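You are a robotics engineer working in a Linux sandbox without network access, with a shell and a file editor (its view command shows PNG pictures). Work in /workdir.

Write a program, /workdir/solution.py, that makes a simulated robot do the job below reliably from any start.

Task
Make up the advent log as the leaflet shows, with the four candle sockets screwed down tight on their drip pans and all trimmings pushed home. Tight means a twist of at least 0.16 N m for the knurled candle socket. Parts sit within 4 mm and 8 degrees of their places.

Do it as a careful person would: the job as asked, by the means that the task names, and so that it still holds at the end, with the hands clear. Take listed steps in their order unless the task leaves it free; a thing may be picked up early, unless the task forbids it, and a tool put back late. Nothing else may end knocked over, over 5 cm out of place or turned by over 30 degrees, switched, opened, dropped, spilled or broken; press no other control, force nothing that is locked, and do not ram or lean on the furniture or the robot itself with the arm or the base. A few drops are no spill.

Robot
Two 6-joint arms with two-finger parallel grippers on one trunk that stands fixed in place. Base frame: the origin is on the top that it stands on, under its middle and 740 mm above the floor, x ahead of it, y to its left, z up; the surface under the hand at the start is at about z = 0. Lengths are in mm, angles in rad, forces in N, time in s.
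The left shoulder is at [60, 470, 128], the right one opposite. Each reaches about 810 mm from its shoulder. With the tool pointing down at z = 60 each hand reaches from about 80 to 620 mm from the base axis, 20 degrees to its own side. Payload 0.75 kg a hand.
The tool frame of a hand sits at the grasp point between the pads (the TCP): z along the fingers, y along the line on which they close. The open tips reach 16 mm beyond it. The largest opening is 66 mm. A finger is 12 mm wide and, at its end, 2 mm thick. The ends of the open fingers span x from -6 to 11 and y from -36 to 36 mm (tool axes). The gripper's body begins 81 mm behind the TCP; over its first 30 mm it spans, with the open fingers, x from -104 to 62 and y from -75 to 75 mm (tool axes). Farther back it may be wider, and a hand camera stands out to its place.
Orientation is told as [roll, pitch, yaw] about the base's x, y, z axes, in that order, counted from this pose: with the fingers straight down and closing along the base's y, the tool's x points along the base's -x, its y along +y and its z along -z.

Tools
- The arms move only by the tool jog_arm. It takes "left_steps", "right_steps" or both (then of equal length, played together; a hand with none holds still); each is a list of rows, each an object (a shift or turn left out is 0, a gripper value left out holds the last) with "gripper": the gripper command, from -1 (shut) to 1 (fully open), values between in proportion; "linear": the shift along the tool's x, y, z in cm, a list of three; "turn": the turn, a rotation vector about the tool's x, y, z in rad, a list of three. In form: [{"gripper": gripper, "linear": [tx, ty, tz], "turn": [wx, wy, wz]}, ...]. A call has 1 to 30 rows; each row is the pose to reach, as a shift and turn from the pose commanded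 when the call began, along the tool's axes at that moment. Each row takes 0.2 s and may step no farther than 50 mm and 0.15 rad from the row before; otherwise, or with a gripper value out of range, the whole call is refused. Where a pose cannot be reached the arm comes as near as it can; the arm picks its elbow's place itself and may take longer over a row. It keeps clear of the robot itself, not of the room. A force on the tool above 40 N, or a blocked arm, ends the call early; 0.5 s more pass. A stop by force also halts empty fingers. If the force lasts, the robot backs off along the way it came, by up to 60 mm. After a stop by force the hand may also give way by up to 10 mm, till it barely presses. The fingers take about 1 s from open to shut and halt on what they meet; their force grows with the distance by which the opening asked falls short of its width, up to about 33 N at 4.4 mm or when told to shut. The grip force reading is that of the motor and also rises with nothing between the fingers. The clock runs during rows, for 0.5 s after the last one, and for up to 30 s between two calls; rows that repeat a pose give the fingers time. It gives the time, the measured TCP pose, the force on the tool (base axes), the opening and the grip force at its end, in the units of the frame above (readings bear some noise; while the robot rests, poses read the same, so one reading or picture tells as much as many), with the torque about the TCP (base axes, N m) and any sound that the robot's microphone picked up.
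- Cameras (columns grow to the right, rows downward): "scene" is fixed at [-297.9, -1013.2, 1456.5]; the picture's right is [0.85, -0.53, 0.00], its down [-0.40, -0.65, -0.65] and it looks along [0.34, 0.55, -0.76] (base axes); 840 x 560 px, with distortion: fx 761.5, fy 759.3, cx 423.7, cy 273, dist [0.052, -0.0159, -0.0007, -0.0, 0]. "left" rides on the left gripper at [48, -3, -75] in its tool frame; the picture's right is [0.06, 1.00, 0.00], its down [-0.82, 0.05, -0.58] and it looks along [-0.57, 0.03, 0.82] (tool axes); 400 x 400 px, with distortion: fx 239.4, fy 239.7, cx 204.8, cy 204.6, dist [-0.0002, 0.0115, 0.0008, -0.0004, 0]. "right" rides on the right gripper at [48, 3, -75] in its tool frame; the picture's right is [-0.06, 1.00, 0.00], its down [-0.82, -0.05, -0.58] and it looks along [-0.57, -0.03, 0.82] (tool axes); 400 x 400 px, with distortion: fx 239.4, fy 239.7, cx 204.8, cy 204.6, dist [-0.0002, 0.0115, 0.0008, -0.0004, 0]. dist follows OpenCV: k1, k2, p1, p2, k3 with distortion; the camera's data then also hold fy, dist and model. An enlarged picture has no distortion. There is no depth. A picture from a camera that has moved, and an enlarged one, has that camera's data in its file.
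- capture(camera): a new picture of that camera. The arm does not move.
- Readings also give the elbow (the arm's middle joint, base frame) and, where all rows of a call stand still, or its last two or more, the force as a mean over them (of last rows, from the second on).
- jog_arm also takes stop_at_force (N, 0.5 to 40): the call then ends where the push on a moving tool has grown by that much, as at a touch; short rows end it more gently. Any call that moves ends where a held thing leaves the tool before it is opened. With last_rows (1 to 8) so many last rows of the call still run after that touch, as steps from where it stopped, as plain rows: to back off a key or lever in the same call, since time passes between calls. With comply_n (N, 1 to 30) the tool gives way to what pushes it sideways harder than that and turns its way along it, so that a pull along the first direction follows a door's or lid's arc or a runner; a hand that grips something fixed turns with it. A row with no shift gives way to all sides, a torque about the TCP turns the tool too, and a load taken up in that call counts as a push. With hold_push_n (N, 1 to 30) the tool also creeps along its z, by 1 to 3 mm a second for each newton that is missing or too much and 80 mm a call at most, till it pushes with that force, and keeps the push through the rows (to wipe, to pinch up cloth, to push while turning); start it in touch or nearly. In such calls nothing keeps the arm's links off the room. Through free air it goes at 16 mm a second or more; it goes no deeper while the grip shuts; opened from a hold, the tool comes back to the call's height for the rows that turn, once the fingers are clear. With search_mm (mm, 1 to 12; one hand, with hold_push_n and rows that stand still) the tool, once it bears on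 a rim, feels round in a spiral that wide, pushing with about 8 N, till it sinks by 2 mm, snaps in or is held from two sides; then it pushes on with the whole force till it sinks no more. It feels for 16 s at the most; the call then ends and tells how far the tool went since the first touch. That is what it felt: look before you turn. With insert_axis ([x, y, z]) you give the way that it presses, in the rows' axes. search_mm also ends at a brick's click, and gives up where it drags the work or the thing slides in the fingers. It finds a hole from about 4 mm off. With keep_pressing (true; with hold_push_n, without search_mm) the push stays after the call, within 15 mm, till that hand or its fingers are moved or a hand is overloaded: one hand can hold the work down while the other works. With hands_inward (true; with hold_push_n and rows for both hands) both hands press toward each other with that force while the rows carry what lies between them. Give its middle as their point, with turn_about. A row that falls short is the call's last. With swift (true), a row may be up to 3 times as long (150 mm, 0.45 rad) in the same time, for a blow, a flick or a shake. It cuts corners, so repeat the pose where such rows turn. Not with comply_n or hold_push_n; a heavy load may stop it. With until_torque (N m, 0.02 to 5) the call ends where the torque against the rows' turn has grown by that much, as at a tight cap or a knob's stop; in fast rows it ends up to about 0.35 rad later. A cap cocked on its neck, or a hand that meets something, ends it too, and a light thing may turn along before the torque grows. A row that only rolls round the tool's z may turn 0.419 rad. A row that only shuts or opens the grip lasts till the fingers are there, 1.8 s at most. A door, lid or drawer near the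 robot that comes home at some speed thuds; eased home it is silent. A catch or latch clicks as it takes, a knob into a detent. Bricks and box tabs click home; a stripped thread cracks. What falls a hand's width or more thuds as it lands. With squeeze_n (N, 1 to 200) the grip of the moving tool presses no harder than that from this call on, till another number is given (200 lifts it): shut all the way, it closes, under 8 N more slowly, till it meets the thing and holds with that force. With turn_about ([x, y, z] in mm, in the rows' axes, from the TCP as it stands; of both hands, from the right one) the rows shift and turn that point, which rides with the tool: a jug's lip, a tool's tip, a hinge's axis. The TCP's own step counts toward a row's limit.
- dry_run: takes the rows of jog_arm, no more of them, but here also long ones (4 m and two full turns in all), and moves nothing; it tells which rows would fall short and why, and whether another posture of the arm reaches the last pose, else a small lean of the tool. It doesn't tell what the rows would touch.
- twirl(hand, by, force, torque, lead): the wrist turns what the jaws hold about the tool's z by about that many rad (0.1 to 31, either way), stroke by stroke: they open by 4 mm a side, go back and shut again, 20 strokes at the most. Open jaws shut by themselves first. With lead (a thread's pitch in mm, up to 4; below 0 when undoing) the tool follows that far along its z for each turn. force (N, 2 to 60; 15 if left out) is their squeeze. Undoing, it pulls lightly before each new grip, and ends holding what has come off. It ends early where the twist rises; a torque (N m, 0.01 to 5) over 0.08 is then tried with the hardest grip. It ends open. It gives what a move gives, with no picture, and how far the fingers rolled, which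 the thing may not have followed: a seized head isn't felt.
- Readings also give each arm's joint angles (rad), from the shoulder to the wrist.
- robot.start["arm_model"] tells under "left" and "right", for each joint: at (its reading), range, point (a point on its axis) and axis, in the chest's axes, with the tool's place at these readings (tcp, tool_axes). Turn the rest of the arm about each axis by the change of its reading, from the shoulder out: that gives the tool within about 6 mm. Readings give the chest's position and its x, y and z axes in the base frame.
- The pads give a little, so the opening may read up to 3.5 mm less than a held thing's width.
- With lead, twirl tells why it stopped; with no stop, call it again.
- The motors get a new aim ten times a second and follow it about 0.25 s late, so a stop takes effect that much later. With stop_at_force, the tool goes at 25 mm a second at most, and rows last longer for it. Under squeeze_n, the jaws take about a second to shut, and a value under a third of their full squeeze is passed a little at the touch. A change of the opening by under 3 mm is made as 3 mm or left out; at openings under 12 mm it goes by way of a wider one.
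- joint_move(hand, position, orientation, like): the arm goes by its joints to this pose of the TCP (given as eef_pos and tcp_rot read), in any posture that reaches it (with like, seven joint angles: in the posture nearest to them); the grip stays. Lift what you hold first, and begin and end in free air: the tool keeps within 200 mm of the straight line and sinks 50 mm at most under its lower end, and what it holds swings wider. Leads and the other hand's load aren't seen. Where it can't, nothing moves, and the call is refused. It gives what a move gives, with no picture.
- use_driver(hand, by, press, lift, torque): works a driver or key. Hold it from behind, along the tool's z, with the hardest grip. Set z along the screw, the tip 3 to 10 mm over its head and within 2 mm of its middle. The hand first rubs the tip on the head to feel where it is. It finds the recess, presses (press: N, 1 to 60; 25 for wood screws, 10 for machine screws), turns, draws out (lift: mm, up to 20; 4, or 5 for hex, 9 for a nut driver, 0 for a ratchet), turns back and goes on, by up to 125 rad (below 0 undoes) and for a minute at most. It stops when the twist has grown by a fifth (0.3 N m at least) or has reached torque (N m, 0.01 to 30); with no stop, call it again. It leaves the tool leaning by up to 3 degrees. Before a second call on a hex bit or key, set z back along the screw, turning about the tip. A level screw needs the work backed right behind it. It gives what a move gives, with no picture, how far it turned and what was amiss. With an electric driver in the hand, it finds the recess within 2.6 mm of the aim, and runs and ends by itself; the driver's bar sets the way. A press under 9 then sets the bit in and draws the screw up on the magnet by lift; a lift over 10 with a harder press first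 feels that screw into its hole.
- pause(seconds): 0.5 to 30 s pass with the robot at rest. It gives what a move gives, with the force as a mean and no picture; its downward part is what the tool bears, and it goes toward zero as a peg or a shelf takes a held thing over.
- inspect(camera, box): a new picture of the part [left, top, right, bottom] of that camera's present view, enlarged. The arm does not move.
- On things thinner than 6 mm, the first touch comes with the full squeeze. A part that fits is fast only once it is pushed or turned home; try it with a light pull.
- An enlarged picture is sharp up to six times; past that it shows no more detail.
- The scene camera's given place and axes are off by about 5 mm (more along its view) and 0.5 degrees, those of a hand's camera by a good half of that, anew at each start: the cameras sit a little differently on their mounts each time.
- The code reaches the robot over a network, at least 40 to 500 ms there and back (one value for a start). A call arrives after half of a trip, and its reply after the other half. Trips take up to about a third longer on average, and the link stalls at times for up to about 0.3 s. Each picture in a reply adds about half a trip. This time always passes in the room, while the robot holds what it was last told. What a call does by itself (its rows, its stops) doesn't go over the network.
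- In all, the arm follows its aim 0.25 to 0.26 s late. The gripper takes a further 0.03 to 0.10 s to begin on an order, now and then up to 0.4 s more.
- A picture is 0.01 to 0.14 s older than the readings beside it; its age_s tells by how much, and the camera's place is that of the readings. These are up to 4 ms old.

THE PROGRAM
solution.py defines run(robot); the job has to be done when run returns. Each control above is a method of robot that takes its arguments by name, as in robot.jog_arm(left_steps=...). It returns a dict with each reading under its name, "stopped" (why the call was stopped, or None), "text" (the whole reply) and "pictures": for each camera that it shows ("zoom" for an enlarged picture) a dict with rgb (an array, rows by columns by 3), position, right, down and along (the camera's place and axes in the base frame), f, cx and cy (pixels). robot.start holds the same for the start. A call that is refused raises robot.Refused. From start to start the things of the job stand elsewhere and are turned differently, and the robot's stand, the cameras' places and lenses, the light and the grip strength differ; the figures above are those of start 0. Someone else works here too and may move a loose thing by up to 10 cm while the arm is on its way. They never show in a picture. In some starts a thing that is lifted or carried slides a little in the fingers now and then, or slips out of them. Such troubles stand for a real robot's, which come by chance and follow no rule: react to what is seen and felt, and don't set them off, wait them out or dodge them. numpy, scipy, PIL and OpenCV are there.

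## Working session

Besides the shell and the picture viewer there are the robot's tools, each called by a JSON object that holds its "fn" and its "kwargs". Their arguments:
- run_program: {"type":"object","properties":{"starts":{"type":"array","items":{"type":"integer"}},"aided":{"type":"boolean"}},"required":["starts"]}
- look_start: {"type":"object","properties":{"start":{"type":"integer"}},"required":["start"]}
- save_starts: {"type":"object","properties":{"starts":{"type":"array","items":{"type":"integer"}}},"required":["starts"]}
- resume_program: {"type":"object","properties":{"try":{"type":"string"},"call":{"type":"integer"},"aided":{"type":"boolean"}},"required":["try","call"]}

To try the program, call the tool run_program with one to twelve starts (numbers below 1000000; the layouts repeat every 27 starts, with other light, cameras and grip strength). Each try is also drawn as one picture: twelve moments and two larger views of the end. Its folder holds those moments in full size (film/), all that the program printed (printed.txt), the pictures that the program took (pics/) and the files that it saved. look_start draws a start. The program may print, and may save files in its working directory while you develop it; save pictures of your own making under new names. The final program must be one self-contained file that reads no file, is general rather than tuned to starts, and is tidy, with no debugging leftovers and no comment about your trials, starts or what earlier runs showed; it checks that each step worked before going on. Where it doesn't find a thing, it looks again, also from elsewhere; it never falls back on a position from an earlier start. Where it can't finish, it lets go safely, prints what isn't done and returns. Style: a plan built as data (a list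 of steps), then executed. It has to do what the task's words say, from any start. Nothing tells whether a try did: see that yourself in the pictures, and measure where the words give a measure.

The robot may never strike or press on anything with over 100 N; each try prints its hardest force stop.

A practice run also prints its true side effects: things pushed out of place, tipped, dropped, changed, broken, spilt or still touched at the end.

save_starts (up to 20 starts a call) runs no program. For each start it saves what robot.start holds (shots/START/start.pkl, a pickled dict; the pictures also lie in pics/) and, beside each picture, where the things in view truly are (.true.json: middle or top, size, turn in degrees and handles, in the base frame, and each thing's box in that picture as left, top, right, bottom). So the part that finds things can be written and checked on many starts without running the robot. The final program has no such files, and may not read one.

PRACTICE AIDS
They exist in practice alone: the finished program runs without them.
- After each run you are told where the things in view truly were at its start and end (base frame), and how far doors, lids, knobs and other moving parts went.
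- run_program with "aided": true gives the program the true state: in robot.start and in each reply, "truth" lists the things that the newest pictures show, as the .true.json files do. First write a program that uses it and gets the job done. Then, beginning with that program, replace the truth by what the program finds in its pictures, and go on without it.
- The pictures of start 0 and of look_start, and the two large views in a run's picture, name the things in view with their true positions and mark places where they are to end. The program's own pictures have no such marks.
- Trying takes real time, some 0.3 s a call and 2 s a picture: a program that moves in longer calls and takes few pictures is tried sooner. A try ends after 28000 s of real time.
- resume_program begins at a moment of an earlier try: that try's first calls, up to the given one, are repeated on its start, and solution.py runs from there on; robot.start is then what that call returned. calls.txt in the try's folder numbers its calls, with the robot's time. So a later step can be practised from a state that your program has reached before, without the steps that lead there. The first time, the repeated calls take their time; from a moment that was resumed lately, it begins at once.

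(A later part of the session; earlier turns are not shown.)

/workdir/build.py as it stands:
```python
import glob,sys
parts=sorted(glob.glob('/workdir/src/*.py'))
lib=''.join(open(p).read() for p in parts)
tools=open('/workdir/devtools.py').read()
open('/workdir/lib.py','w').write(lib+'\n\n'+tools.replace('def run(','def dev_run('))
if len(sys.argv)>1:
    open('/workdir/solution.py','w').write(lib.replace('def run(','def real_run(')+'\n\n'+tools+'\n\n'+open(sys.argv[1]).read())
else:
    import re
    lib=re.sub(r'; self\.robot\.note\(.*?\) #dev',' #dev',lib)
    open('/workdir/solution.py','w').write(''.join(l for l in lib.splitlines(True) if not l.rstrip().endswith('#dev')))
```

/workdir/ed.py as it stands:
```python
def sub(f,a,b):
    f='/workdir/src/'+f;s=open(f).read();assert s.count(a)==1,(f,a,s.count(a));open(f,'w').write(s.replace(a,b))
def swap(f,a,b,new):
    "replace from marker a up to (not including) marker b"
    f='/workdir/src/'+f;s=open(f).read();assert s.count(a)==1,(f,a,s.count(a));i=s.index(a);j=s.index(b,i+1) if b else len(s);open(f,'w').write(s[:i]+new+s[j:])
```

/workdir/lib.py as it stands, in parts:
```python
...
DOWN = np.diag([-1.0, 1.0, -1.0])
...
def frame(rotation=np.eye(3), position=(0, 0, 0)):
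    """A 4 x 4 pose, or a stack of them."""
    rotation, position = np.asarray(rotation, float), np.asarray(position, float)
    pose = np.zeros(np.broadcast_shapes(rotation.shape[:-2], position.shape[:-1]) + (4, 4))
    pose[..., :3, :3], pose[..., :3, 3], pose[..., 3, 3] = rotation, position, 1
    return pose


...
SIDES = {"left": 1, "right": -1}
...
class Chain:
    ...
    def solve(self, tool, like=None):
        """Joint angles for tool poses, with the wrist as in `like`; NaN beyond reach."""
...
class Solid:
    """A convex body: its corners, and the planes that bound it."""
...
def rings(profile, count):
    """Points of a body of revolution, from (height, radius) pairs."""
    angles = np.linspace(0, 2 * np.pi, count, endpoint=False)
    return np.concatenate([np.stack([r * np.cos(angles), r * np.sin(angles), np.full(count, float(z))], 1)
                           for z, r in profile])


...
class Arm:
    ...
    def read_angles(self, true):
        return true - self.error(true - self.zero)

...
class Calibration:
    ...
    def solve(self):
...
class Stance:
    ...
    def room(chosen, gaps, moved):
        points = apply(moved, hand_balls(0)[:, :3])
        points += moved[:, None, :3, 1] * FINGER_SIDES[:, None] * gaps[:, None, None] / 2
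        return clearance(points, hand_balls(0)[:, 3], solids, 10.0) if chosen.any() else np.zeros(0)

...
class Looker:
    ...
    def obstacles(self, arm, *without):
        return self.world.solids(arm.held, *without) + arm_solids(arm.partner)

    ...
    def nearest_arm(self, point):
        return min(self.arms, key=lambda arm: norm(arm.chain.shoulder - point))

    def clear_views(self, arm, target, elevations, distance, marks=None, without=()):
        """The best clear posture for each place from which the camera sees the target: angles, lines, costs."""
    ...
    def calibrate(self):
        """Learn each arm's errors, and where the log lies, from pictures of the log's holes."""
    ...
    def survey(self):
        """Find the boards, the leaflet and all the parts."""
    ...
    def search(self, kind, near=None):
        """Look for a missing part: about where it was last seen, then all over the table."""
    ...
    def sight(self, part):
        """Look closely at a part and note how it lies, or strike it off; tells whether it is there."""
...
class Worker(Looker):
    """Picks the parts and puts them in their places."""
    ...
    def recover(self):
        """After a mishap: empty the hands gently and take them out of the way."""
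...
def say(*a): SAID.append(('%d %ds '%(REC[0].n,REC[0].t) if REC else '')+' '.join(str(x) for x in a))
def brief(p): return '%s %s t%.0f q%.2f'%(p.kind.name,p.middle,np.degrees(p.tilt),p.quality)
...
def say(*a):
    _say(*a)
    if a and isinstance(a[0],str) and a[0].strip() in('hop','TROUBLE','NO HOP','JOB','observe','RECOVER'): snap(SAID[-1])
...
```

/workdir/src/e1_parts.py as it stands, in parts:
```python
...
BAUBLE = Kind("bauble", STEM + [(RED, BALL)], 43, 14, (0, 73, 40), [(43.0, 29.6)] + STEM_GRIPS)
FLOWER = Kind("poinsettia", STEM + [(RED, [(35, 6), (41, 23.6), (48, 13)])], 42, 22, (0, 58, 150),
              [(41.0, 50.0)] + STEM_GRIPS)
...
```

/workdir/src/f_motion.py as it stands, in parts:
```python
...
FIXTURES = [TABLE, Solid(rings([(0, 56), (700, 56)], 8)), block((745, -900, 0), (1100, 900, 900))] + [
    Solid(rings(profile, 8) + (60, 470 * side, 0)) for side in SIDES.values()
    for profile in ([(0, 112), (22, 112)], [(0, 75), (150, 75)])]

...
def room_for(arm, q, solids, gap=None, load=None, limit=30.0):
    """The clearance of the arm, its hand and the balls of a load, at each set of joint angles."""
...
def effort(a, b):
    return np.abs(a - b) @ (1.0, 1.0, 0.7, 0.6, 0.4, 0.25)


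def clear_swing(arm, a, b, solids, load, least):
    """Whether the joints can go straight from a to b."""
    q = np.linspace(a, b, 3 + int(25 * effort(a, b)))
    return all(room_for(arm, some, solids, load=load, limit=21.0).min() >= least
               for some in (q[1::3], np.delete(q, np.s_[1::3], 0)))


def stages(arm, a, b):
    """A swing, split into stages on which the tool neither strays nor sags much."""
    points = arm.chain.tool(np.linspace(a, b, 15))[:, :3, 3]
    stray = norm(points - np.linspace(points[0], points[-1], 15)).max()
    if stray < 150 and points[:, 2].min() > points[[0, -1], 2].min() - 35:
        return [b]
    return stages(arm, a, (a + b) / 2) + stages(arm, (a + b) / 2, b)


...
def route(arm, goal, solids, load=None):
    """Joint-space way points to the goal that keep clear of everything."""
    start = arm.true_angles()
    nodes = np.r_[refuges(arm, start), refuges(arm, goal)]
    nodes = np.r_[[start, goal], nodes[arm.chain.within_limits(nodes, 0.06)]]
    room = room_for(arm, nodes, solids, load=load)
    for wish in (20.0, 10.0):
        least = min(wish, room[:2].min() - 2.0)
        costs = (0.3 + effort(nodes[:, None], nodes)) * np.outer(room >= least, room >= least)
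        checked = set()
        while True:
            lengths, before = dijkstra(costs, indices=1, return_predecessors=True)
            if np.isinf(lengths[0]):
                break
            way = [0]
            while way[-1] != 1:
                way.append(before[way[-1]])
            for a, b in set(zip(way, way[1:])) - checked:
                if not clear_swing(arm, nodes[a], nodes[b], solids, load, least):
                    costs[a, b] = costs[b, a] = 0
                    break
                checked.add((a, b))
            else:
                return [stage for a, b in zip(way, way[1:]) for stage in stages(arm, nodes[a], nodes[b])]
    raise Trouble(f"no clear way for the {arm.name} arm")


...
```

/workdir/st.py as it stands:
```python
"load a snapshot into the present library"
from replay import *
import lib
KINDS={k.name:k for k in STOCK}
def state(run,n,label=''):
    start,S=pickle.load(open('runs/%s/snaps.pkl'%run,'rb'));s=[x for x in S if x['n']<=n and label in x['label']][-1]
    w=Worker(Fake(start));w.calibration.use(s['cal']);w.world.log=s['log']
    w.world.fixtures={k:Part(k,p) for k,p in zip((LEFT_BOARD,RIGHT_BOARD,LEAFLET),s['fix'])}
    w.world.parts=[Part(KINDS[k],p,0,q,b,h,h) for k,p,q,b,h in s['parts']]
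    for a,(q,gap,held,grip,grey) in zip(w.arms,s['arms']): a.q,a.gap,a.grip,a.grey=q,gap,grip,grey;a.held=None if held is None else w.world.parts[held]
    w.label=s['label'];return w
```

```bash
cd /workdir && mkdir -p bak/src3 && cp src/* bak/src3/ && cat > x1.py <<'E'
from ed import *
sub('f_motion.py','''    Solid(rings(profile, 8) + (60, 470 * side, 0)) for side in SIDES.values()
    for profile in ([(0, 112), (22, 112)], [(0, 75), (150, 75)])]''','''    Solid(rings(profile, 12) + (60, 470 * side, 0)) for side in SIDES.values()
    for profile in ([(0, 117), (86, 117)], [(86, 66), (170, 66)])]''')
swap('f_motion.py','def clear_swing','def stages','''def clear_swing(arm, a, b, solids, load, needed):
    """Whether the joints can go straight from a to b with the room that is needed at each posture."""
    q = np.linspace(a, b, 3 + int(25 * effort(a, b)))
    return all(np.all(room_for(arm, some, solids, load=load, limit=21.0) >= needed(some))
               for some in (q[1::3], np.delete(q, np.s_[1::3], 0)))


''')
sub('f_motion.py','''    for wish in (20.0, 10.0):
        least = min(wish, room[:2].min() - 2.0)
        costs = (0.3 + effort(nodes[:, None], nodes)) * np.outer(room >= least, room >= least)
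''','''    for wish, rise in ((20.0, 80.0), (14.0, 40.0), (10.0, 15.0)):
        def needed(q):
            """Less room than is wished for will do only near an end that has no more."""
            return np.minimum(wish, (room[:2] - 2.0 + rise * effort(q[:, None], nodes[:2])).min(1))

        costs = (0.3 + effort(nodes[:, None], nodes)) * np.outer(*[room >= needed(nodes)] * 2)
''')
sub('f_motion.py','solids, load, least):\n                    costs','solids, load, needed):\n                    costs')
sub('e1_parts.py','(0, 58, 150),','(0, 58, 150, 180),')
E
python3 - < x1.py && cat > d1.py <<'E'
def dev(robot):
    w=Worker(robot);w.calibrate();w.survey();bad=[]
    for rounds in range(2):
        for p in list(w.world.parts):
            try:
                if p in w.world.parts and not p.sure and not w.sight(p): bad.append(brief(p));w.search(p.kind,p.middle)
            except Trouble as e: say(' TROUBLE',brief(p),e);bad.append(str(e));w.recover()
    say('JOB');print(len(w.world.parts),'parts',bad)
    w.recover()
E
python3 build.py d1.py && cat > k7.py <<'E'
from st import *
import time
w=state('023_start5',10**6,'JOB');n=0;t=time.time()
for p in w.world.parts:
    arm=w.nearest_arm(p.middle)
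    q,l,c=w.clear_views(arm,p.middle,(60,35,48,75,88),190,None,[p])
    r=route(arm,q[c.argmin()],w.obstacles(arm));print(len(r),end=' ');arm.q=arm.read_angles(q[c.argmin()])
    r=route(arm,arm.chain.solve(frame(DOWN,(250,470*arm.side,300))),w.obstacles(arm));arm.q=r[-1]
print(time.time()-t)
E
python3 k7.py
```

```text
1 1 1 1 1 1 1 1 1 1 1 1 1 1 1 1 1 1 1 1 0.996990442276001
```

{"fn": "run_program", "kwargs": {"starts": [3,6,7,8,14,17,18,19], "aided": true}}

```text
start 3: the program ran to its end; ended at 321 s after 178 calls; force stops 0; side effects: none; picture: runs/024_start3/film.png
truly, at the start (base frame, mm): brass drip pan middle [257.0, 285.0, 24.0], turned -92.0 degrees; red advent candle middle [261.0, 409.0, 56.0], turned -92.0 degrees; brass drip pan middle [555.0, 311.0, 6.0], turned -116.0 degrees; red advent candle middle [329.0, 407.0, 56.0], turned -92.0 degrees; brass drip pan middle [393.0, 281.0, 24.0], turned -92.0 degrees; red advent candle middle [397.0, 405.0, 56.0], turned -92.0 degrees; brass drip pan middle [461.0, 278.0, 24.0], turned -92.0 degrees; red advent candle middle [465.0, 402.0, 56.0], turned -92.0 degrees; mini fir tree middle [564.0, -261.0, 14.0], turned 9.0 degrees; mini fir tree middle [181.0, -337.0, 14.0], turned -42.0 degrees; gold star pick middle [652.0, -306.0, 7.0], turned 153.0 degrees; pine cone pick middle [395.0, -226.0, 34.0], turned 168.0 degrees; pine cone pick middle [398.0, -355.0, 40.0], turned -90.0 degrees; pink bauble pick middle [238.0, -48.0, 11.0], turned 112.0 degrees; pink bauble pick middle [330.0, -355.0, 35.0], turned -90.0 degrees; poinsettia pick middle [262.0, -355.0, 31.0], turned -90.0 degrees
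truly, at the end (base frame, mm): brass drip pan middle [257.0, 285.0, 24.0], turned -92.0 degrees; red advent candle middle [261.0, 409.0, 56.0], turned -92.0 degrees; brass drip pan middle [555.0, 311.0, 6.0], turned -116.0 degrees; red advent candle middle [329.0, 407.0, 56.0], turned -92.0 degrees; brass drip pan middle [393.0, 281.0, 24.0], turned -92.0 degrees; red advent candle middle [397.0, 405.0, 56.0], turned -92.0 degrees; brass drip pan middle [461.0, 278.0, 24.0], turned -92.0 degrees; red advent candle middle [465.0, 402.0, 56.0], turned -92.0 degrees; mini fir tree middle [564.0, -261.0, 14.0], turned 9.0 degrees; mini fir tree middle [181.0, -337.0, 14.0], turned -42.0 degrees; gold star pick middle [652.0, -306.0, 7.0], turned 153.0 degrees; pine cone pick middle [395.0, -226.0, 34.0], turned 168.0 degrees; pine cone pick middle [398.0, -355.0, 40.0], turned -90.0 degrees; pink bauble pick middle [238.0, -48.0, 11.0], turned 112.0 degrees; pink bauble pick middle [330.0, -355.0, 35.0], turned -90.0 degrees; poinsettia pick middle [262.0, -355.0, 31.0], turned -90.0 degrees
20 parts ['the left arm finds no place to look from', 'the left arm finds no place to look from']
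real 434 s, cpu 60, 273 MB

start 6: the program ran to its end; ended at 281 s after 188 calls; force stops 0; side effects: none; picture: runs/024_start6/film.png
truly, at the start (base frame, mm): brass drip pan middle [262.0, 289.0, 24.0], turned -90.0 degrees; red advent candle middle [262.0, 413.0, 56.0], turned -90.0 degrees; brass drip pan middle [555.0, 275.0, 6.0], turned 117.0 degrees; red advent candle middle [330.0, 413.0, 56.0], turned -90.0 degrees; brass drip pan middle [420.0, 319.0, 24.0], turned 178.0 degrees; red advent candle middle [398.0, 413.0, 56.0], turned -90.0 degrees; brass drip pan middle [218.0, 147.0, 6.0], turned -157.0 degrees; red advent candle middle [466.0, 413.0, 56.0], turned -90.0 degrees; mini fir tree middle [552.0, -350.0, 14.0], turned -118.0 degrees; mini fir tree middle [495.0, -150.0, 14.0], turned 21.0 degrees; gold star pick middle [609.0, -263.0, 7.0], turned -79.0 degrees; pine cone pick middle [88.0, -323.0, 34.0], turned 29.0 degrees; pine cone pick middle [398.0, -355.0, 40.0], turned -90.0 degrees; pink bauble pick middle [226.0, -112.0, 11.0], turned 170.0 degrees; pink bauble pick middle [330.0, -355.0, 35.0], turned -90.0 degrees; poinsettia pick middle [262.0, -355.0, 31.0], turned -90.0 degrees
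truly, at the end (base frame, mm): brass drip pan middle [262.0, 289.0, 24.0], turned -90.0 degrees; red advent candle middle [262.0, 413.0, 56.0], turned -90.0 degrees; brass drip pan middle [555.0, 275.0, 6.0], turned 117.0 degrees; red advent candle middle [330.0, 413.0, 56.0], turned -90.0 degrees; brass drip pan middle [420.0, 319.0, 24.0], turned 178.0 degrees; red advent candle middle [398.0, 413.0, 56.0], turned -90.0 degrees; brass drip pan middle [218.0, 147.0, 6.0], turned -157.0 degrees; red advent candle middle [466.0, 413.0, 56.0], turned -90.0 degrees; mini fir tree middle [552.0, -350.0, 14.0], turned -118.0 degrees; mini fir tree middle [495.0, -150.0, 14.0], turned 21.0 degrees; gold star pick middle [609.0, -263.0, 7.0], turned -79.0 degrees; pine cone pick middle [88.0, -323.0, 34.0], turned 29.0 degrees; pine cone pick middle [398.0, -355.0, 40.0], turned -90.0 degrees; pink bauble pick middle [226.0, -112.0, 11.0], turned 170.0 degrees; pink bauble pick middle [330.0, -355.0, 35.0], turned -90.0 degrees; poinsettia pick middle [262.0, -355.0, 31.0], turned -90.0 degrees
20 parts []
real 412 s, cpu 60, 273 MB

start 7: the program ran to its end; ended at 279 s after 192 calls; force stops 0; side effects: none; picture: runs/024_start7/film.png
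truly, at the start (base frame, mm): brass drip pan middle [262.0, 289.0, 24.0], turned -90.0 degrees; red advent candle middle [262.0, 413.0, 56.0], turned -90.0 degrees; brass drip pan middle [187.0, 368.0, 6.0], turned -150.0 degrees; red advent candle middle [330.0, 413.0, 56.0], turned -90.0 degrees; brass drip pan middle [551.0, 398.0, 6.0], turned 57.0 degrees; red advent candle middle [398.0, 413.0, 56.0], turned -90.0 degrees; brass drip pan middle [242.0, 195.0, 6.0], turned 179.0 degrees; mini fir tree middle [590.0, -397.0, 14.0], turned -132.0 degrees; mini fir tree middle [528.0, -169.0, 14.0], turned -162.0 degrees; gold star pick middle [563.0, -292.0, 7.0], turned -18.0 degrees; pine cone pick middle [222.0, 4.0, 34.0], turned -101.0 degrees; pine cone pick middle [398.0, -355.0, 40.0], turned -90.0 degrees; pink bauble pick middle [250.0, -98.0, 11.0], turned 129.0 degrees; pink bauble pick middle [640.0, -259.0, 11.0], turned 96.0 degrees; poinsettia pick middle [207.0, -321.0, 25.0], turned -67.0 degrees; knurled candle socket middle [180.0, 298.0, 14.0], turned -7.0 degrees
truly, at the end (base frame, mm): brass drip pan middle [262.0, 289.0, 24.0], turned -90.0 degrees; red advent candle middle [262.0, 413.0, 56.0], turned -90.0 degrees; brass drip pan middle [187.0, 368.0, 6.0], turned -150.0 degrees; red advent candle middle [330.0, 413.0, 56.0], turned -90.0 degrees; brass drip pan middle [551.0, 398.0, 6.0], turned 57.0 degrees; red advent candle middle [398.0, 413.0, 56.0], turned -90.0 degrees; brass drip pan middle [242.0, 195.0, 6.0], turned 179.0 degrees; red advent candle middle [466.0, 413.0, 56.0], turned -90.0 degrees; mini fir tree middle [590.0, -397.0, 14.0], turned -132.0 degrees; mini fir tree middle [528.0, -169.0, 14.0], turned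 -162.0 degrees; gold star pick middle [563.0, -292.0, 7.0], turned -18.0 degrees; pine cone pick middle [222.0, 4.0, 34.0], turned -101.0 degrees; pine cone pick middle [398.0, -355.0, 40.0], turned -90.0 degrees; pink bauble pick middle [250.0, -98.0, 11.0], turned 129.0 degrees; pink bauble pick middle [640.0, -259.0, 11.0], turned 96.0 degrees; poinsettia pick middle [207.0, -321.0, 25.0], turned -67.0 degrees
20 parts []
real 418 s, cpu 62, 273 MB

start 8: the program ran to its end; ended at 267 s after 177 calls; force stops 0; side effects: none; picture: runs/024_start8/film.png
truly, at the start (base frame, mm): brass drip pan middle [262.0, 289.0, 24.0], turned -90.0 degrees; red advent candle middle [262.0, 413.0, 56.0], turned -90.0 degrees; brass drip pan middle [330.0, 289.0, 24.0], turned -90.0 degrees; red advent candle middle [330.0, 413.0, 56.0], turned -90.0 degrees; brass drip pan middle [241.0, 478.0, 6.0], turned 179.0 degrees; red advent candle middle [398.0, 413.0, 56.0], turned -90.0 degrees; red advent candle middle [466.0, 413.0, 56.0], turned -90.0 degrees; mini fir tree middle [595.0, -250.0, 14.0], turned -48.0 degrees; mini fir tree middle [491.0, -164.0, 14.0], turned -143.0 degrees; gold star pick middle [607.0, -280.0, 7.0], turned 118.0 degrees; pine cone pick middle [330.0, -275.0, 40.0], turned -90.0 degrees; pine cone pick middle [398.0, -355.0, 40.0], turned -90.0 degrees; pink bauble pick middle [222.0, -221.0, 11.0], turned -95.0 degrees; pink bauble pick middle [330.0, -355.0, 35.0], turned -90.0 degrees; poinsettia pick middle [183.0, -347.0, 25.0], turned -180.0 degrees; knurled candle socket middle [228.0, 90.0, 14.0], turned 9.0 degrees
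truly, at the end (base frame, mm): brass drip pan middle [262.0, 289.0, 24.0], turned -90.0 degrees; red advent candle middle [262.0, 413.0, 56.0], turned -90.0 degrees; brass drip pan middle [330.0, 289.0, 24.0], turned -90.0 degrees; red advent candle middle [330.0, 413.0, 56.0], turned -90.0 degrees; brass drip pan middle [241.0, 478.0, 6.0], turned 179.0 degrees; red advent candle middle [398.0, 413.0, 56.0], turned -90.0 degrees; brass drip pan middle [555.0, 381.0, 6.0], turned -162.0 degrees; red advent candle middle [466.0, 413.0, 56.0], turned -90.0 degrees; mini fir tree middle [595.0, -250.0, 14.0], turned -48.0 degrees; mini fir tree middle [491.0, -164.0, 14.0], turned -143.0 degrees; gold star pick middle [607.0, -280.0, 7.0], turned 118.0 degrees; pine cone pick middle [330.0, -275.0, 40.0], turned -90.0 degrees; pine cone pick middle [398.0, -355.0, 40.0], turned -90.0 degrees; pink bauble pick middle [222.0, -221.0, 11.0], turned -95.0 degrees; pink bauble pick middle [330.0, -355.0, 35.0], turned -90.0 degrees; poinsettia pick middle [183.0, -347.0, 25.0], turned -180.0 degrees
19 parts []
real 384 s, cpu 57, 273 MB

start 14: the program ran to its end; ended at 294 s after 186 calls; force stops 0; side effects: none; picture: runs/024_start14/film.png
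truly, at the start (base frame, mm): brass drip pan middle [256.0, 290.0, 24.0], turned -90.0 degrees; red advent candle middle [256.0, 414.0, 56.0], turned -90.0 degrees; brass drip pan middle [324.0, 290.0, 24.0], turned -90.0 degrees; red advent candle middle [324.0, 414.0, 56.0], turned -90.0 degrees; brass drip pan middle [392.0, 290.0, 24.0], turned -90.0 degrees; red advent candle middle [392.0, 414.0, 56.0], turned -90.0 degrees; brass drip pan middle [487.0, 283.0, 24.0], turned -91.0 degrees; red advent candle middle [460.0, 414.0, 56.0], turned -90.0 degrees; mini fir tree middle [547.0, -389.0, 14.0], turned 17.0 degrees; mini fir tree middle [398.0, -275.0, 54.0], turned -90.0 degrees; gold star pick middle [540.0, -228.0, 7.0], turned -94.0 degrees; pine cone pick middle [108.0, -332.0, 34.0], turned 66.0 degrees; pine cone pick middle [567.0, -272.0, 34.0], turned -41.0 degrees; pink bauble pick middle [224.0, -57.0, 11.0], turned -96.0 degrees; pink bauble pick middle [330.0, -355.0, 35.0], turned -90.0 degrees; poinsettia pick middle [311.0, -232.0, 31.0], turned 89.0 degrees
truly, at the end (base frame, mm): brass drip pan middle [256.0, 290.0, 24.0], turned -90.0 degrees; red advent candle middle [256.0, 414.0, 56.0], turned -90.0 degrees; brass drip pan middle [324.0, 290.0, 24.0], turned -90.0 degrees; red advent candle middle [324.0, 414.0, 56.0], turned -90.0 degrees; brass drip pan middle [392.0, 290.0, 24.0], turned -90.0 degrees; red advent candle middle [392.0, 414.0, 56.0], turned -90.0 degrees; brass drip pan middle [487.0, 283.0, 24.0], turned -91.0 degrees; red advent candle middle [460.0, 414.0, 56.0], turned -90.0 degrees; mini fir tree middle [547.0, -389.0, 14.0], turned 17.0 degrees; mini fir tree middle [398.0, -275.0, 54.0], turned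 -90.0 degrees; gold star pick middle [540.0, -228.0, 7.0], turned -94.0 degrees; pine cone pick middle [108.0, -332.0, 34.0], turned 66.0 degrees; pine cone pick middle [567.0, -272.0, 34.0], turned -41.0 degrees; pink bauble pick middle [224.0, -57.0, 11.0], turned -96.0 degrees; pink bauble pick middle [330.0, -355.0, 35.0], turned -90.0 degrees; poinsettia pick middle [311.0, -232.0, 31.0], turned 89.0 degrees
20 parts []
real 409 s, cpu 60, 273 MB

start 17: the program ran to its end; ended at 368 s after 192 calls; force stops 0; side effects: none; picture: runs/024_start17/film.png
truly, at the start (base frame, mm): brass drip pan middle [262.0, 289.0, 24.0], turned -90.0 degrees; red advent candle middle [262.0, 413.0, 56.0], turned -90.0 degrees; brass drip pan middle [195.0, 426.0, 6.0], turned 162.0 degrees; red advent candle middle [330.0, 413.0, 56.0], turned -90.0 degrees; brass drip pan middle [181.0, 338.0, 6.0], turned 54.0 degrees; red advent candle middle [398.0, 413.0, 56.0], turned -90.0 degrees; brass drip pan middle [545.0, 358.0, 6.0], turned -103.0 degrees; red advent candle middle [466.0, 413.0, 56.0], turned -90.0 degrees; mini fir tree middle [417.0, -204.0, 38.0], turned 37.0 degrees; mini fir tree middle [484.0, -189.0, 16.0], turned 100.0 degrees; gold star pick middle [651.0, -368.0, 7.0], turned 5.0 degrees; pine cone pick middle [620.0, -272.0, 34.0], turned -50.0 degrees; pine cone pick middle [494.0, -111.0, 34.0], turned -81.0 degrees; pink bauble pick middle [255.0, -6.0, 11.0], turned -157.0 degrees; pink bauble pick middle [330.0, -355.0, 35.0], turned -90.0 degrees; poinsettia pick middle [262.0, -355.0, 31.0], turned -90.0 degrees
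truly, at the end (base frame, mm): brass drip pan middle [262.0, 289.0, 24.0], turned -90.0 degrees; red advent candle middle [262.0, 413.0, 56.0], turned -90.0 degrees; brass drip pan middle [195.0, 426.0, 6.0], turned 162.0 degrees; red advent candle middle [330.0, 413.0, 56.0], turned -90.0 degrees; brass drip pan middle [181.0, 338.0, 6.0], turned 54.0 degrees; red advent candle middle [398.0, 413.0, 56.0], turned -90.0 degrees; brass drip pan middle [545.0, 358.0, 6.0], turned -103.0 degrees; red advent candle middle [466.0, 413.0, 56.0], turned -90.0 degrees; gold star pick middle [651.0, -368.0, 7.0], turned 5.0 degrees; pine cone pick middle [620.0, -272.0, 34.0], turned -50.0 degrees; pink bauble pick middle [255.0, -6.0, 11.0], turned -157.0 degrees; pink bauble pick middle [330.0, -355.0, 35.0], turned -90.0 degrees; poinsettia pick middle [262.0, -355.0, 31.0], turned -90.0 degrees; knurled candle socket middle [432.0, 316.0, 32.0], turned -128.0 degrees; knurled candle socket middle [189.0, 266.0, 14.0], turned -48.0 degrees; knurled candle socket middle [249.0, 202.0, 14.0], turned 126.0 degrees
19 parts ['pine cone [ 493.7 -107.6   47.1] t0 q0.42', 'the right arm finds no place to look from']
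real 480 s, cpu 63, 273 MB

start 18: the program ran to its end; ended at 350 s after 186 calls; force stops 0; side effects: none; picture: runs/024_start18/film.png
truly, at the start (base frame, mm): brass drip pan middle [259.0, 299.0, 24.0], turned -90.0 degrees; red advent candle middle [258.0, 423.0, 56.0], turned -90.0 degrees; brass drip pan middle [233.0, 509.0, 6.0], turned -95.0 degrees; red advent candle middle [326.0, 424.0, 56.0], turned -90.0 degrees; brass drip pan middle [536.0, 461.0, 6.0], turned -40.0 degrees; red advent candle middle [394.0, 424.0, 56.0], turned -90.0 degrees; brass drip pan middle [427.0, 311.0, 24.0], turned 122.0 degrees; red advent candle middle [462.0, 425.0, 56.0], turned -90.0 degrees; mini fir tree middle [466.0, -355.0, 54.0], turned -90.0 degrees; mini fir tree middle [398.0, -275.0, 54.0], turned -90.0 degrees; gold star pick middle [600.0, -389.0, 7.0], turned -144.0 degrees; pine cone pick middle [330.0, -275.0, 40.0], turned -90.0 degrees; pine cone pick middle [398.0, -355.0, 40.0], turned -90.0 degrees; pink bauble pick middle [234.0, -40.0, 11.0], turned -92.0 degrees; pink bauble pick middle [579.0, -254.0, 11.0], turned 11.0 degrees; poinsettia pick middle [72.0, -337.0, 25.0], turned 30.0 degrees
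truly, at the end (base frame, mm): brass drip pan middle [259.0, 299.0, 24.0], turned -90.0 degrees; red advent candle middle [258.0, 423.0, 56.0], turned -90.0 degrees; brass drip pan middle [233.0, 509.0, 6.0], turned -95.0 degrees; red advent candle middle [326.0, 424.0, 56.0], turned -90.0 degrees; brass drip pan middle [536.0, 461.0, 6.0], turned -40.0 degrees; red advent candle middle [394.0, 424.0, 56.0], turned -90.0 degrees; brass drip pan middle [427.0, 311.0, 24.0], turned 122.0 degrees; red advent candle middle [462.0, 425.0, 56.0], turned -90.0 degrees; mini fir tree middle [466.0, -355.0, 54.0], turned -90.0 degrees; mini fir tree middle [398.0, -275.0, 54.0], turned -90.0 degrees; gold star pick middle [600.0, -389.0, 7.0], turned -144.0 degrees; pine cone pick middle [330.0, -275.0, 40.0], turned -90.0 degrees; pine cone pick middle [398.0, -355.0, 40.0], turned -90.0 degrees; pink bauble pick middle [234.0, -40.0, 11.0], turned -92.0 degrees; pink bauble pick middle [579.0, -254.0, 11.0], turned 11.0 degrees; poinsettia pick middle [72.0, -337.0, 25.0], turned 30.0 degrees
20 parts []
real 464 s, cpu 61, 273 MB

start 19: the program ran to its end; ended at 316 s after 190 calls; force stops 0; side effects: none; picture: runs/024_start19/film.png
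truly, at the start (base frame, mm): brass drip pan middle [266.0, 305.0, 24.0], turned -90.0 degrees; red advent candle middle [267.0, 429.0, 56.0], turned -90.0 degrees; brass drip pan middle [334.0, 304.0, 24.0], turned -90.0 degrees; red advent candle middle [335.0, 428.0, 56.0], turned -90.0 degrees; brass drip pan middle [402.0, 304.0, 24.0], turned -90.0 degrees; red advent candle middle [403.0, 428.0, 56.0], turned -90.0 degrees; brass drip pan middle [537.0, 471.0, 6.0], turned 14.0 degrees; red advent candle middle [471.0, 428.0, 56.0], turned -90.0 degrees; mini fir tree middle [466.0, -355.0, 54.0], turned -90.0 degrees; mini fir tree middle [564.0, -258.0, 14.0], turned 134.0 degrees; gold star pick middle [466.0, -275.0, 52.0], turned -90.0 degrees; pine cone pick middle [488.0, -110.0, 34.0], turned 92.0 degrees; pine cone pick middle [618.0, -280.0, 34.0], turned -32.0 degrees; pink bauble pick middle [209.0, -89.0, 11.0], turned 62.0 degrees; pink bauble pick middle [361.0, -214.0, 23.0], turned -144.0 degrees; knurled candle socket middle [449.0, 230.0, 14.0], turned -98.0 degrees
truly, at the end (base frame, mm): brass drip pan middle [266.0, 305.0, 24.0], turned -90.0 degrees; red advent candle middle [267.0, 429.0, 56.0], turned -90.0 degrees; brass drip pan middle [334.0, 304.0, 24.0], turned -90.0 degrees; red advent candle middle [335.0, 428.0, 56.0], turned -90.0 degrees; brass drip pan middle [402.0, 304.0, 24.0], turned -90.0 degrees; red advent candle middle [403.0, 428.0, 56.0], turned -90.0 degrees; brass drip pan middle [537.0, 471.0, 6.0], turned 14.0 degrees; red advent candle middle [471.0, 428.0, 56.0], turned -90.0 degrees; mini fir tree middle [466.0, -355.0, 54.0], turned -90.0 degrees; mini fir tree middle [564.0, -258.0, 14.0],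 turned 134.0 degrees; gold star pick middle [466.0, -275.0, 52.0], turned -90.0 degrees; pine cone pick middle [488.0, -110.0, 34.0], turned 92.0 degrees; pine cone pick middle [618.0, -280.0, 34.0], turned -32.0 degrees; pink bauble pick middle [209.0, -89.0, 11.0], turned 62.0 degrees; pink bauble pick middle [361.0, -214.0, 23.0], turned -144.0 degrees; poinsettia pick middle [179.0, -354.0, 25.0], turned 67.0 degrees
20 parts []
real 444 s, cpu 62, 273 MB
```

{"fn": "run_program", "kwargs": {"starts": [20,21,22,23,24,25,26], "aided": true}}

```text
start 20: the program ran to its end; ended at 283 s after 185 calls; force stops 0; side effects: none; picture: runs/025_start20/film.png
truly, at the start (base frame, mm): brass drip pan middle [251.0, 296.0, 24.0], turned -87.0 degrees; red advent candle middle [244.0, 420.0, 56.0], turned -87.0 degrees; brass drip pan middle [194.0, 110.0, 6.0], turned -161.0 degrees; red advent candle middle [312.0, 423.0, 56.0], turned -87.0 degrees; brass drip pan middle [438.0, 271.0, 24.0], turned -92.0 degrees; red advent candle middle [380.0, 427.0, 56.0], turned -87.0 degrees; brass drip pan middle [480.0, 377.0, 24.0], turned -169.0 degrees; red advent candle middle [448.0, 431.0, 56.0], turned -87.0 degrees; mini fir tree middle [614.0, -304.0, 14.0], turned -146.0 degrees; mini fir tree middle [370.0, -214.0, 14.0], turned -73.0 degrees; gold star pick middle [493.0, -168.0, 7.0], turned -142.0 degrees; pine cone pick middle [330.0, -275.0, 40.0], turned -90.0 degrees; pine cone pick middle [523.0, -284.0, 34.0], turned 143.0 degrees; pink bauble pick middle [330.0, -355.0, 35.0], turned -90.0 degrees; poinsettia pick middle [206.0, -318.0, 15.0], turned 54.0 degrees; knurled candle socket middle [266.0, 143.0, 14.0],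 turned -68.0 degrees
truly, at the end (base frame, mm): brass drip pan middle [251.0, 296.0, 24.0], turned -87.0 degrees; red advent candle middle [244.0, 420.0, 56.0], turned -87.0 degrees; brass drip pan middle [194.0, 110.0, 6.0], turned -161.0 degrees; red advent candle middle [312.0, 423.0, 56.0], turned -87.0 degrees; brass drip pan middle [438.0, 271.0, 24.0], turned -92.0 degrees; red advent candle middle [380.0, 427.0, 56.0], turned -87.0 degrees; brass drip pan middle [480.0, 377.0, 24.0], turned -169.0 degrees; red advent candle middle [448.0, 431.0, 56.0], turned -87.0 degrees; mini fir tree middle [614.0, -304.0, 14.0], turned -146.0 degrees; mini fir tree middle [370.0, -214.0, 14.0], turned -73.0 degrees; gold star pick middle [493.0, -168.0, 7.0], turned -142.0 degrees; pine cone pick middle [330.0, -275.0, 40.0], turned -90.0 degrees; pine cone pick middle [523.0, -284.0, 34.0], turned 143.0 degrees; pink bauble pick middle [215.0, -77.0, 11.0], turned 55.0 degrees; pink bauble pick middle [330.0, -355.0, 35.0], turned -90.0 degrees; poinsettia pick middle [206.0, -318.0, 15.0], turned 54.0 degrees
20 parts []
real 385 s, cpu 58, 273 MB

start 21: the program ran to its end; ended at 292 s after 190 calls; force stops 0; side effects: none; picture: runs/025_start21/film.png
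truly, at the start (base frame, mm): brass drip pan middle [269.0, 297.0, 24.0], turned -92.0 degrees; red advent candle middle [273.0, 421.0, 56.0], turned -92.0 degrees; brass drip pan middle [223.0, 134.0, 6.0], turned -99.0 degrees; red advent candle middle [341.0, 418.0, 56.0], turned -92.0 degrees; brass drip pan middle [239.0, 487.0, 6.0], turned 25.0 degrees; red advent candle middle [409.0, 416.0, 56.0], turned -92.0 degrees; brass drip pan middle [539.0, 276.0, 6.0], turned -28.0 degrees; red advent candle middle [477.0, 414.0, 56.0], turned -92.0 degrees; mini fir tree middle [552.0, -286.0, 14.0], turned 28.0 degrees; mini fir tree middle [398.0, -275.0, 54.0], turned -90.0 degrees; gold star pick middle [482.0, -85.0, 7.0], turned -2.0 degrees; pine cone pick middle [487.0, -199.0, 18.0], turned -67.0 degrees; pine cone pick middle [547.0, -375.0, 34.0], turned -143.0 degrees; pink bauble pick middle [104.0, -289.0, 11.0], turned 67.0 degrees; pink bauble pick middle [330.0, -355.0, 35.0], turned -90.0 degrees; knurled candle socket middle [191.0, 345.0, 14.0], turned 33.0 degrees
truly, at the end (base frame, mm): brass drip pan middle [269.0, 297.0, 24.0], turned -92.0 degrees; red advent candle middle [273.0, 421.0, 56.0], turned -92.0 degrees; brass drip pan middle [223.0, 134.0, 6.0], turned -99.0 degrees; red advent candle middle [341.0, 418.0, 56.0], turned -92.0 degrees; brass drip pan middle [239.0, 487.0, 6.0], turned 25.0 degrees; red advent candle middle [409.0, 416.0, 56.0], turned -92.0 degrees; brass drip pan middle [539.0, 276.0, 6.0], turned -28.0 degrees; red advent candle middle [477.0, 414.0, 56.0], turned -92.0 degrees; mini fir tree middle [552.0, -286.0, 14.0], turned 28.0 degrees; mini fir tree middle [398.0, -275.0, 54.0], turned -90.0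 degrees; gold star pick middle [482.0, -85.0, 7.0], turned -2.0 degrees; pine cone pick middle [487.0, -199.0, 18.0], turned -67.0 degrees; pine cone pick middle [547.0, -375.0, 34.0], turned -143.0 degrees; pink bauble pick middle [104.0, -289.0, 11.0], turned 67.0 degrees; pink bauble pick middle [330.0, -355.0, 35.0], turned -90.0 degrees; poinsettia pick middle [109.0, -335.0, 25.0], turned -93.0 degrees
20 parts []
real 390 s, cpu 56, 273 MB

start 22: the program ran to its end; ended at 326 s after 189 calls; force stops 0; side effects: none; picture: runs/025_start22/film.png
truly, at the start (base frame, mm): brass drip pan middle [262.0, 289.0, 24.0], turned -90.0 degrees; red advent candle middle [262.0, 413.0, 56.0], turned -90.0 degrees; brass drip pan middle [330.0, 289.0, 24.0], turned -90.0 degrees; red advent candle middle [330.0, 413.0, 56.0], turned -90.0 degrees; brass drip pan middle [230.0, 98.0, 6.0], turned 53.0 degrees; red advent candle middle [398.0, 413.0, 56.0], turned -90.0 degrees; brass drip pan middle [530.0, 279.0, 6.0], turned 156.0 degrees; red advent candle middle [466.0, 413.0, 56.0], turned -90.0 degrees; mini fir tree middle [494.0, -199.0, 14.0], turned -46.0 degrees; mini fir tree middle [560.0, -286.0, 16.0], turned 18.0 degrees; gold star pick middle [603.0, -335.0, 7.0], turned -108.0 degrees; pine cone pick middle [330.0, -275.0, 40.0], turned -90.0 degrees; pine cone pick middle [480.0, -64.0, 23.0], turned -177.0 degrees; pink bauble pick middle [170.0, -63.0, 11.0], turned -3.0 degrees; pink bauble pick middle [330.0, -355.0, 35.0], turned -90.0 degrees; poinsettia pick middle [213.0, -325.0, 25.0], turned 131.0 degrees
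truly, at the end (base frame, mm): brass drip pan middle [262.0, 289.0, 24.0], turned -90.0 degrees; red advent candle middle [262.0, 413.0, 56.0], turned -90.0 degrees; brass drip pan middle [330.0, 289.0, 24.0], turned -90.0 degrees; red advent candle middle [330.0, 413.0, 56.0], turned -90.0 degrees; brass drip pan middle [230.0, 98.0, 6.0], turned 53.0 degrees; red advent candle middle [398.0, 413.0, 56.0], turned -90.0 degrees; brass drip pan middle [530.0, 279.0, 6.0], turned 156.0 degrees; red advent candle middle [466.0, 413.0, 56.0], turned -90.0 degrees; mini fir tree middle [494.0, -199.0, 14.0], turned -46.0 degrees; mini fir tree middle [560.0, -286.0, 16.0], turned 18.0 degrees; gold star pick middle [603.0, -335.0, 7.0], turned -108.0 degrees; pine cone pick middle [330.0, -275.0, 40.0], turned -90.0 degrees; pine cone pick middle [480.0, -64.0, 23.0], turned -177.0 degrees; pink bauble pick middle [170.0, -63.0, 11.0], turned -3.0 degrees; pink bauble pick middle [330.0, -355.0, 35.0], turned -90.0 degrees; poinsettia pick middle [213.0, -325.0, 25.0], turned 131.0 degrees
20 parts []
real 418 s, cpu 58, 273 MB

start 23: the program ran to its end; ended at 275 s after 188 calls; force stops 0; side effects: none; picture: runs/025_start23/film.png
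truly, at the start (base frame, mm): brass drip pan middle [262.0, 339.0, 24.0], turned -90.0 degrees; red advent candle middle [262.0, 463.0, 56.0], turned -90.0 degrees; brass drip pan middle [216.0, 212.0, 6.0], turned -165.0 degrees; red advent candle middle [330.0, 463.0, 56.0], turned -90.0 degrees; brass drip pan middle [398.0, 339.0, 24.0], turned -90.0 degrees; red advent candle middle [398.0, 463.0, 56.0], turned -90.0 degrees; brass drip pan middle [493.0, 369.0, 24.0], turned 97.0 degrees; red advent candle middle [466.0, 463.0, 56.0], turned -90.0 degrees; mini fir tree middle [466.0, -305.0, 54.0], turned -90.0 degrees; mini fir tree middle [483.0, -49.0, 14.0], turned -157.0 degrees; gold star pick middle [637.0, -245.0, 7.0], turned 70.0 degrees; pine cone pick middle [310.0, -182.0, 40.0], turned -2.0 degrees; pine cone pick middle [398.0, -305.0, 40.0], turned -90.0 degrees; pink bauble pick middle [164.0, -69.0, 11.0], turned 162.0 degrees; pink bauble pick middle [330.0, -305.0, 35.0], turned -90.0 degrees; poinsettia pick middle [206.0, -311.0, 15.0], turned -30.0 degrees
truly, at the end (base frame, mm): brass drip pan middle [262.0, 339.0, 24.0], turned -90.0 degrees; red advent candle middle [262.0, 463.0, 56.0], turned -90.0 degrees; red advent candle middle [330.0, 463.0, 56.0], turned -90.0 degrees; brass drip pan middle [398.0, 339.0, 24.0], turned -90.0 degrees; red advent candle middle [398.0, 463.0, 56.0], turned -90.0 degrees; brass drip pan middle [493.0, 369.0, 24.0], turned 97.0 degrees; red advent candle middle [466.0, 463.0, 56.0], turned -90.0 degrees; mini fir tree middle [466.0, -305.0, 54.0], turned -90.0 degrees; mini fir tree middle [483.0, -49.0, 14.0], turned -157.0 degrees; gold star pick middle [637.0, -245.0, 7.0], turned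 70.0 degrees; pine cone pick middle [310.0, -182.0, 40.0], turned -2.0 degrees; pine cone pick middle [398.0, -305.0, 40.0], turned -90.0 degrees; pink bauble pick middle [164.0, -69.0, 11.0], turned 162.0 degrees; pink bauble pick middle [330.0, -305.0, 35.0], turned -90.0 degrees; poinsettia pick middle [206.0, -311.0, 15.0], turned -30.0 degrees; knurled candle socket middle [216.0, 520.0, 14.0], turned 29.0 degrees
20 parts []
real 374 s, cpu 56, 273 MB

start 24: the program ran to its end; ended at 270 s after 185 calls; force stops 0; side effects: none; picture: runs/025_start24/film.png
truly, at the start (base frame, mm): brass drip pan middle [276.0, 290.0, 24.0], turned -87.0 degrees; red advent candle middle [269.0, 414.0, 56.0], turned -87.0 degrees; brass drip pan middle [163.0, 179.0, 6.0], turned -56.0 degrees; red advent candle middle [337.0, 417.0, 56.0], turned -87.0 degrees; brass drip pan middle [372.0, 276.0, 24.0], turned -169.0 degrees; red advent candle middle [405.0, 421.0, 56.0], turned -87.0 degrees; brass drip pan middle [506.0, 285.0, 24.0], turned 113.0 degrees; red advent candle middle [473.0, 425.0, 56.0], turned -87.0 degrees; mini fir tree middle [594.0, -305.0, 14.0], turned 45.0 degrees; mini fir tree middle [398.0, -275.0, 54.0], turned -90.0 degrees; gold star pick middle [563.0, -351.0, 7.0], turned 100.0 degrees; pine cone pick middle [334.0, -213.0, 28.0], turned -81.0 degrees; pine cone pick middle [492.0, -108.0, 34.0], turned 78.0 degrees; pink bauble pick middle [330.0, -355.0, 35.0], turned -90.0 degrees; poinsettia pick middle [262.0, -355.0, 31.0], turned -90.0 degrees; knurled candle socket middle [241.0, 168.0, 14.0], turned -160.0 degrees
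truly, at the end (base frame, mm): brass drip pan middle [276.0, 290.0, 24.0], turned -87.0 degrees; red advent candle middle [269.0, 414.0, 56.0], turned -87.0 degrees; brass drip pan middle [163.0, 179.0, 6.0], turned -56.0 degrees; red advent candle middle [337.0, 417.0, 56.0], turned -87.0 degrees; brass drip pan middle [372.0, 276.0, 24.0], turned -169.0 degrees; red advent candle middle [405.0, 421.0, 56.0], turned -87.0 degrees; brass drip pan middle [506.0, 285.0, 24.0], turned 113.0 degrees; red advent candle middle [473.0, 425.0, 56.0], turned -87.0 degrees; mini fir tree middle [594.0, -305.0, 14.0], turned 45.0 degrees; gold star pick middle [563.0, -351.0, 7.0], turned 100.0 degrees; pine cone pick middle [334.0, -213.0, 28.0], turned -81.0 degrees; pine cone pick middle [487.0, -186.0, 19.0], turned -3.0 degrees; pink bauble pick middle [193.0, -317.0, 11.0], turned -33.0 degrees; pink bauble pick middle [330.0, -355.0, 35.0], turned -90.0 degrees; poinsettia pick middle [262.0, -355.0, 31.0], turned -90.0 degrees; knurled candle socket middle [241.0, 168.0, 14.0], turned -160.0 degrees
19 parts ['pine cone [ 485.6 -106.4   46.7] t0 q0.39', 'the right arm finds no place to look from']
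real 360 s, cpu 55, 273 MB

start 25: the program ran to its end; ended at 289 s after 187 calls; force stops 0; side effects: none; picture: runs/025_start25/film.png
truly, at the start (base frame, mm): brass drip pan middle [262.0, 289.0, 24.0], turned -90.0 degrees; red advent candle middle [262.0, 413.0, 56.0], turned -90.0 degrees; brass drip pan middle [396.0, 328.0, 24.0], turned 8.0 degrees; red advent candle middle [330.0, 413.0, 56.0], turned -90.0 degrees; brass drip pan middle [205.0, 20.0, 6.0], turned 6.0 degrees; red advent candle middle [398.0, 413.0, 56.0], turned -90.0 degrees; brass drip pan middle [556.0, 431.0, 6.0], turned 110.0 degrees; red advent candle middle [466.0, 413.0, 56.0], turned -90.0 degrees; mini fir tree middle [466.0, -355.0, 54.0], turned -90.0 degrees; mini fir tree middle [579.0, -361.0, 14.0], turned -8.0 degrees; gold star pick middle [466.0, -275.0, 52.0], turned -90.0 degrees; pine cone pick middle [398.0, -213.0, 28.0], turned -144.0 degrees; pine cone pick middle [398.0, -355.0, 40.0], turned -90.0 degrees; pink bauble pick middle [213.0, -182.0, 11.0], turned -155.0 degrees; pink bauble pick middle [545.0, -252.0, 11.0], turned 116.0 degrees; poinsettia pick middle [139.0, -355.0, 25.0], turned -126.0 degrees
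truly, at the end (base frame, mm): brass drip pan middle [262.0, 289.0, 24.0], turned -90.0 degrees; red advent candle middle [262.0, 413.0, 56.0], turned -90.0 degrees; brass drip pan middle [396.0, 328.0, 24.0], turned 8.0 degrees; red advent candle middle [330.0, 413.0, 56.0], turned -90.0 degrees; brass drip pan middle [205.0, 20.0, 6.0], turned 6.0 degrees; red advent candle middle [398.0, 413.0, 56.0], turned -90.0 degrees; brass drip pan middle [556.0, 431.0, 6.0], turned 110.0 degrees; red advent candle middle [466.0, 413.0, 56.0], turned -90.0 degrees; mini fir tree middle [466.0, -355.0, 54.0], turned -90.0 degrees; mini fir tree middle [579.0, -361.0, 14.0], turned -8.0 degrees; gold star pick middle [466.0, -275.0, 52.0], turned -90.0 degrees; pine cone pick middle [398.0, -213.0, 28.0], turned -144.0 degrees; pine cone pick middle [398.0, -355.0, 40.0], turned -90.0 degrees; pink bauble pick middle [545.0, -252.0, 11.0], turned 116.0 degrees; knurled candle socket middle [239.0, 146.0, 14.0], turned 163.0 degrees; knurled candle socket middle [254.0, 209.0, 14.0], turned 46.0 degrees
20 parts []
real 384 s, cpu 55, 273 MB

start 26: the program ran to its end; ended at 277 s after 188 calls; force stops 0; side effects: none; picture: runs/025_start26/film.png
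truly, at the start (base frame, mm): brass drip pan middle [262.0, 289.0, 24.0], turned -90.0 degrees; red advent candle middle [262.0, 413.0, 56.0], turned -90.0 degrees; brass drip pan middle [220.0, 45.0, 6.0], turned 179.0 degrees; red advent candle middle [330.0, 413.0, 56.0], turned -90.0 degrees; brass drip pan middle [429.0, 267.0, 24.0], turned -62.0 degrees; red advent candle middle [398.0, 413.0, 56.0], turned -90.0 degrees; brass drip pan middle [553.0, 348.0, 6.0], turned 150.0 degrees; red advent candle middle [466.0, 413.0, 56.0], turned -90.0 degrees; mini fir tree middle [592.0, -219.0, 15.0], turned -1.0 degrees; mini fir tree middle [456.0, -213.0, 14.0], turned 61.0 degrees; gold star pick middle [610.0, -322.0, 7.0], turned 39.0 degrees; pine cone pick middle [487.0, -80.0, 34.0], turned 176.0 degrees; pine cone pick middle [398.0, -355.0, 40.0], turned -90.0 degrees; pink bauble pick middle [192.0, -32.0, 11.0], turned -13.0 degrees; pink bauble pick middle [330.0, -355.0, 35.0], turned -90.0 degrees; poinsettia pick middle [109.0, -340.0, 25.0], turned 89.0 degrees
truly, at the end (base frame, mm): brass drip pan middle [262.0, 289.0, 24.0], turned -90.0 degrees; red advent candle middle [262.0, 413.0, 56.0], turned -90.0 degrees; brass drip pan middle [220.0, 45.0, 6.0], turned 179.0 degrees; red advent candle middle [330.0, 413.0, 56.0], turned -90.0 degrees; brass drip pan middle [429.0, 267.0, 24.0], turned -62.0 degrees; red advent candle middle [398.0, 413.0, 56.0], turned -90.0 degrees; brass drip pan middle [553.0, 348.0, 6.0], turned 150.0 degrees; red advent candle middle [466.0, 413.0, 56.0], turned -90.0 degrees; mini fir tree middle [592.0, -219.0, 15.0], turned -1.0 degrees; mini fir tree middle [456.0, -213.0, 14.0], turned 61.0 degrees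; gold star pick middle [610.0, -322.0, 7.0], turned 39.0 degrees; pine cone pick middle [487.0, -80.0, 34.0], turned 176.0 degrees; pine cone pick middle [398.0, -355.0, 40.0], turned -90.0 degrees; pink bauble pick middle [192.0, -32.0, 11.0], turned -13.0 degrees; pink bauble pick middle [330.0, -355.0, 35.0], turned -90.0 degrees; poinsettia pick middle [109.0, -340.0, 25.0], turned 89.0 degrees
20 parts []
real 373 s, cpu 57, 272 MB
```

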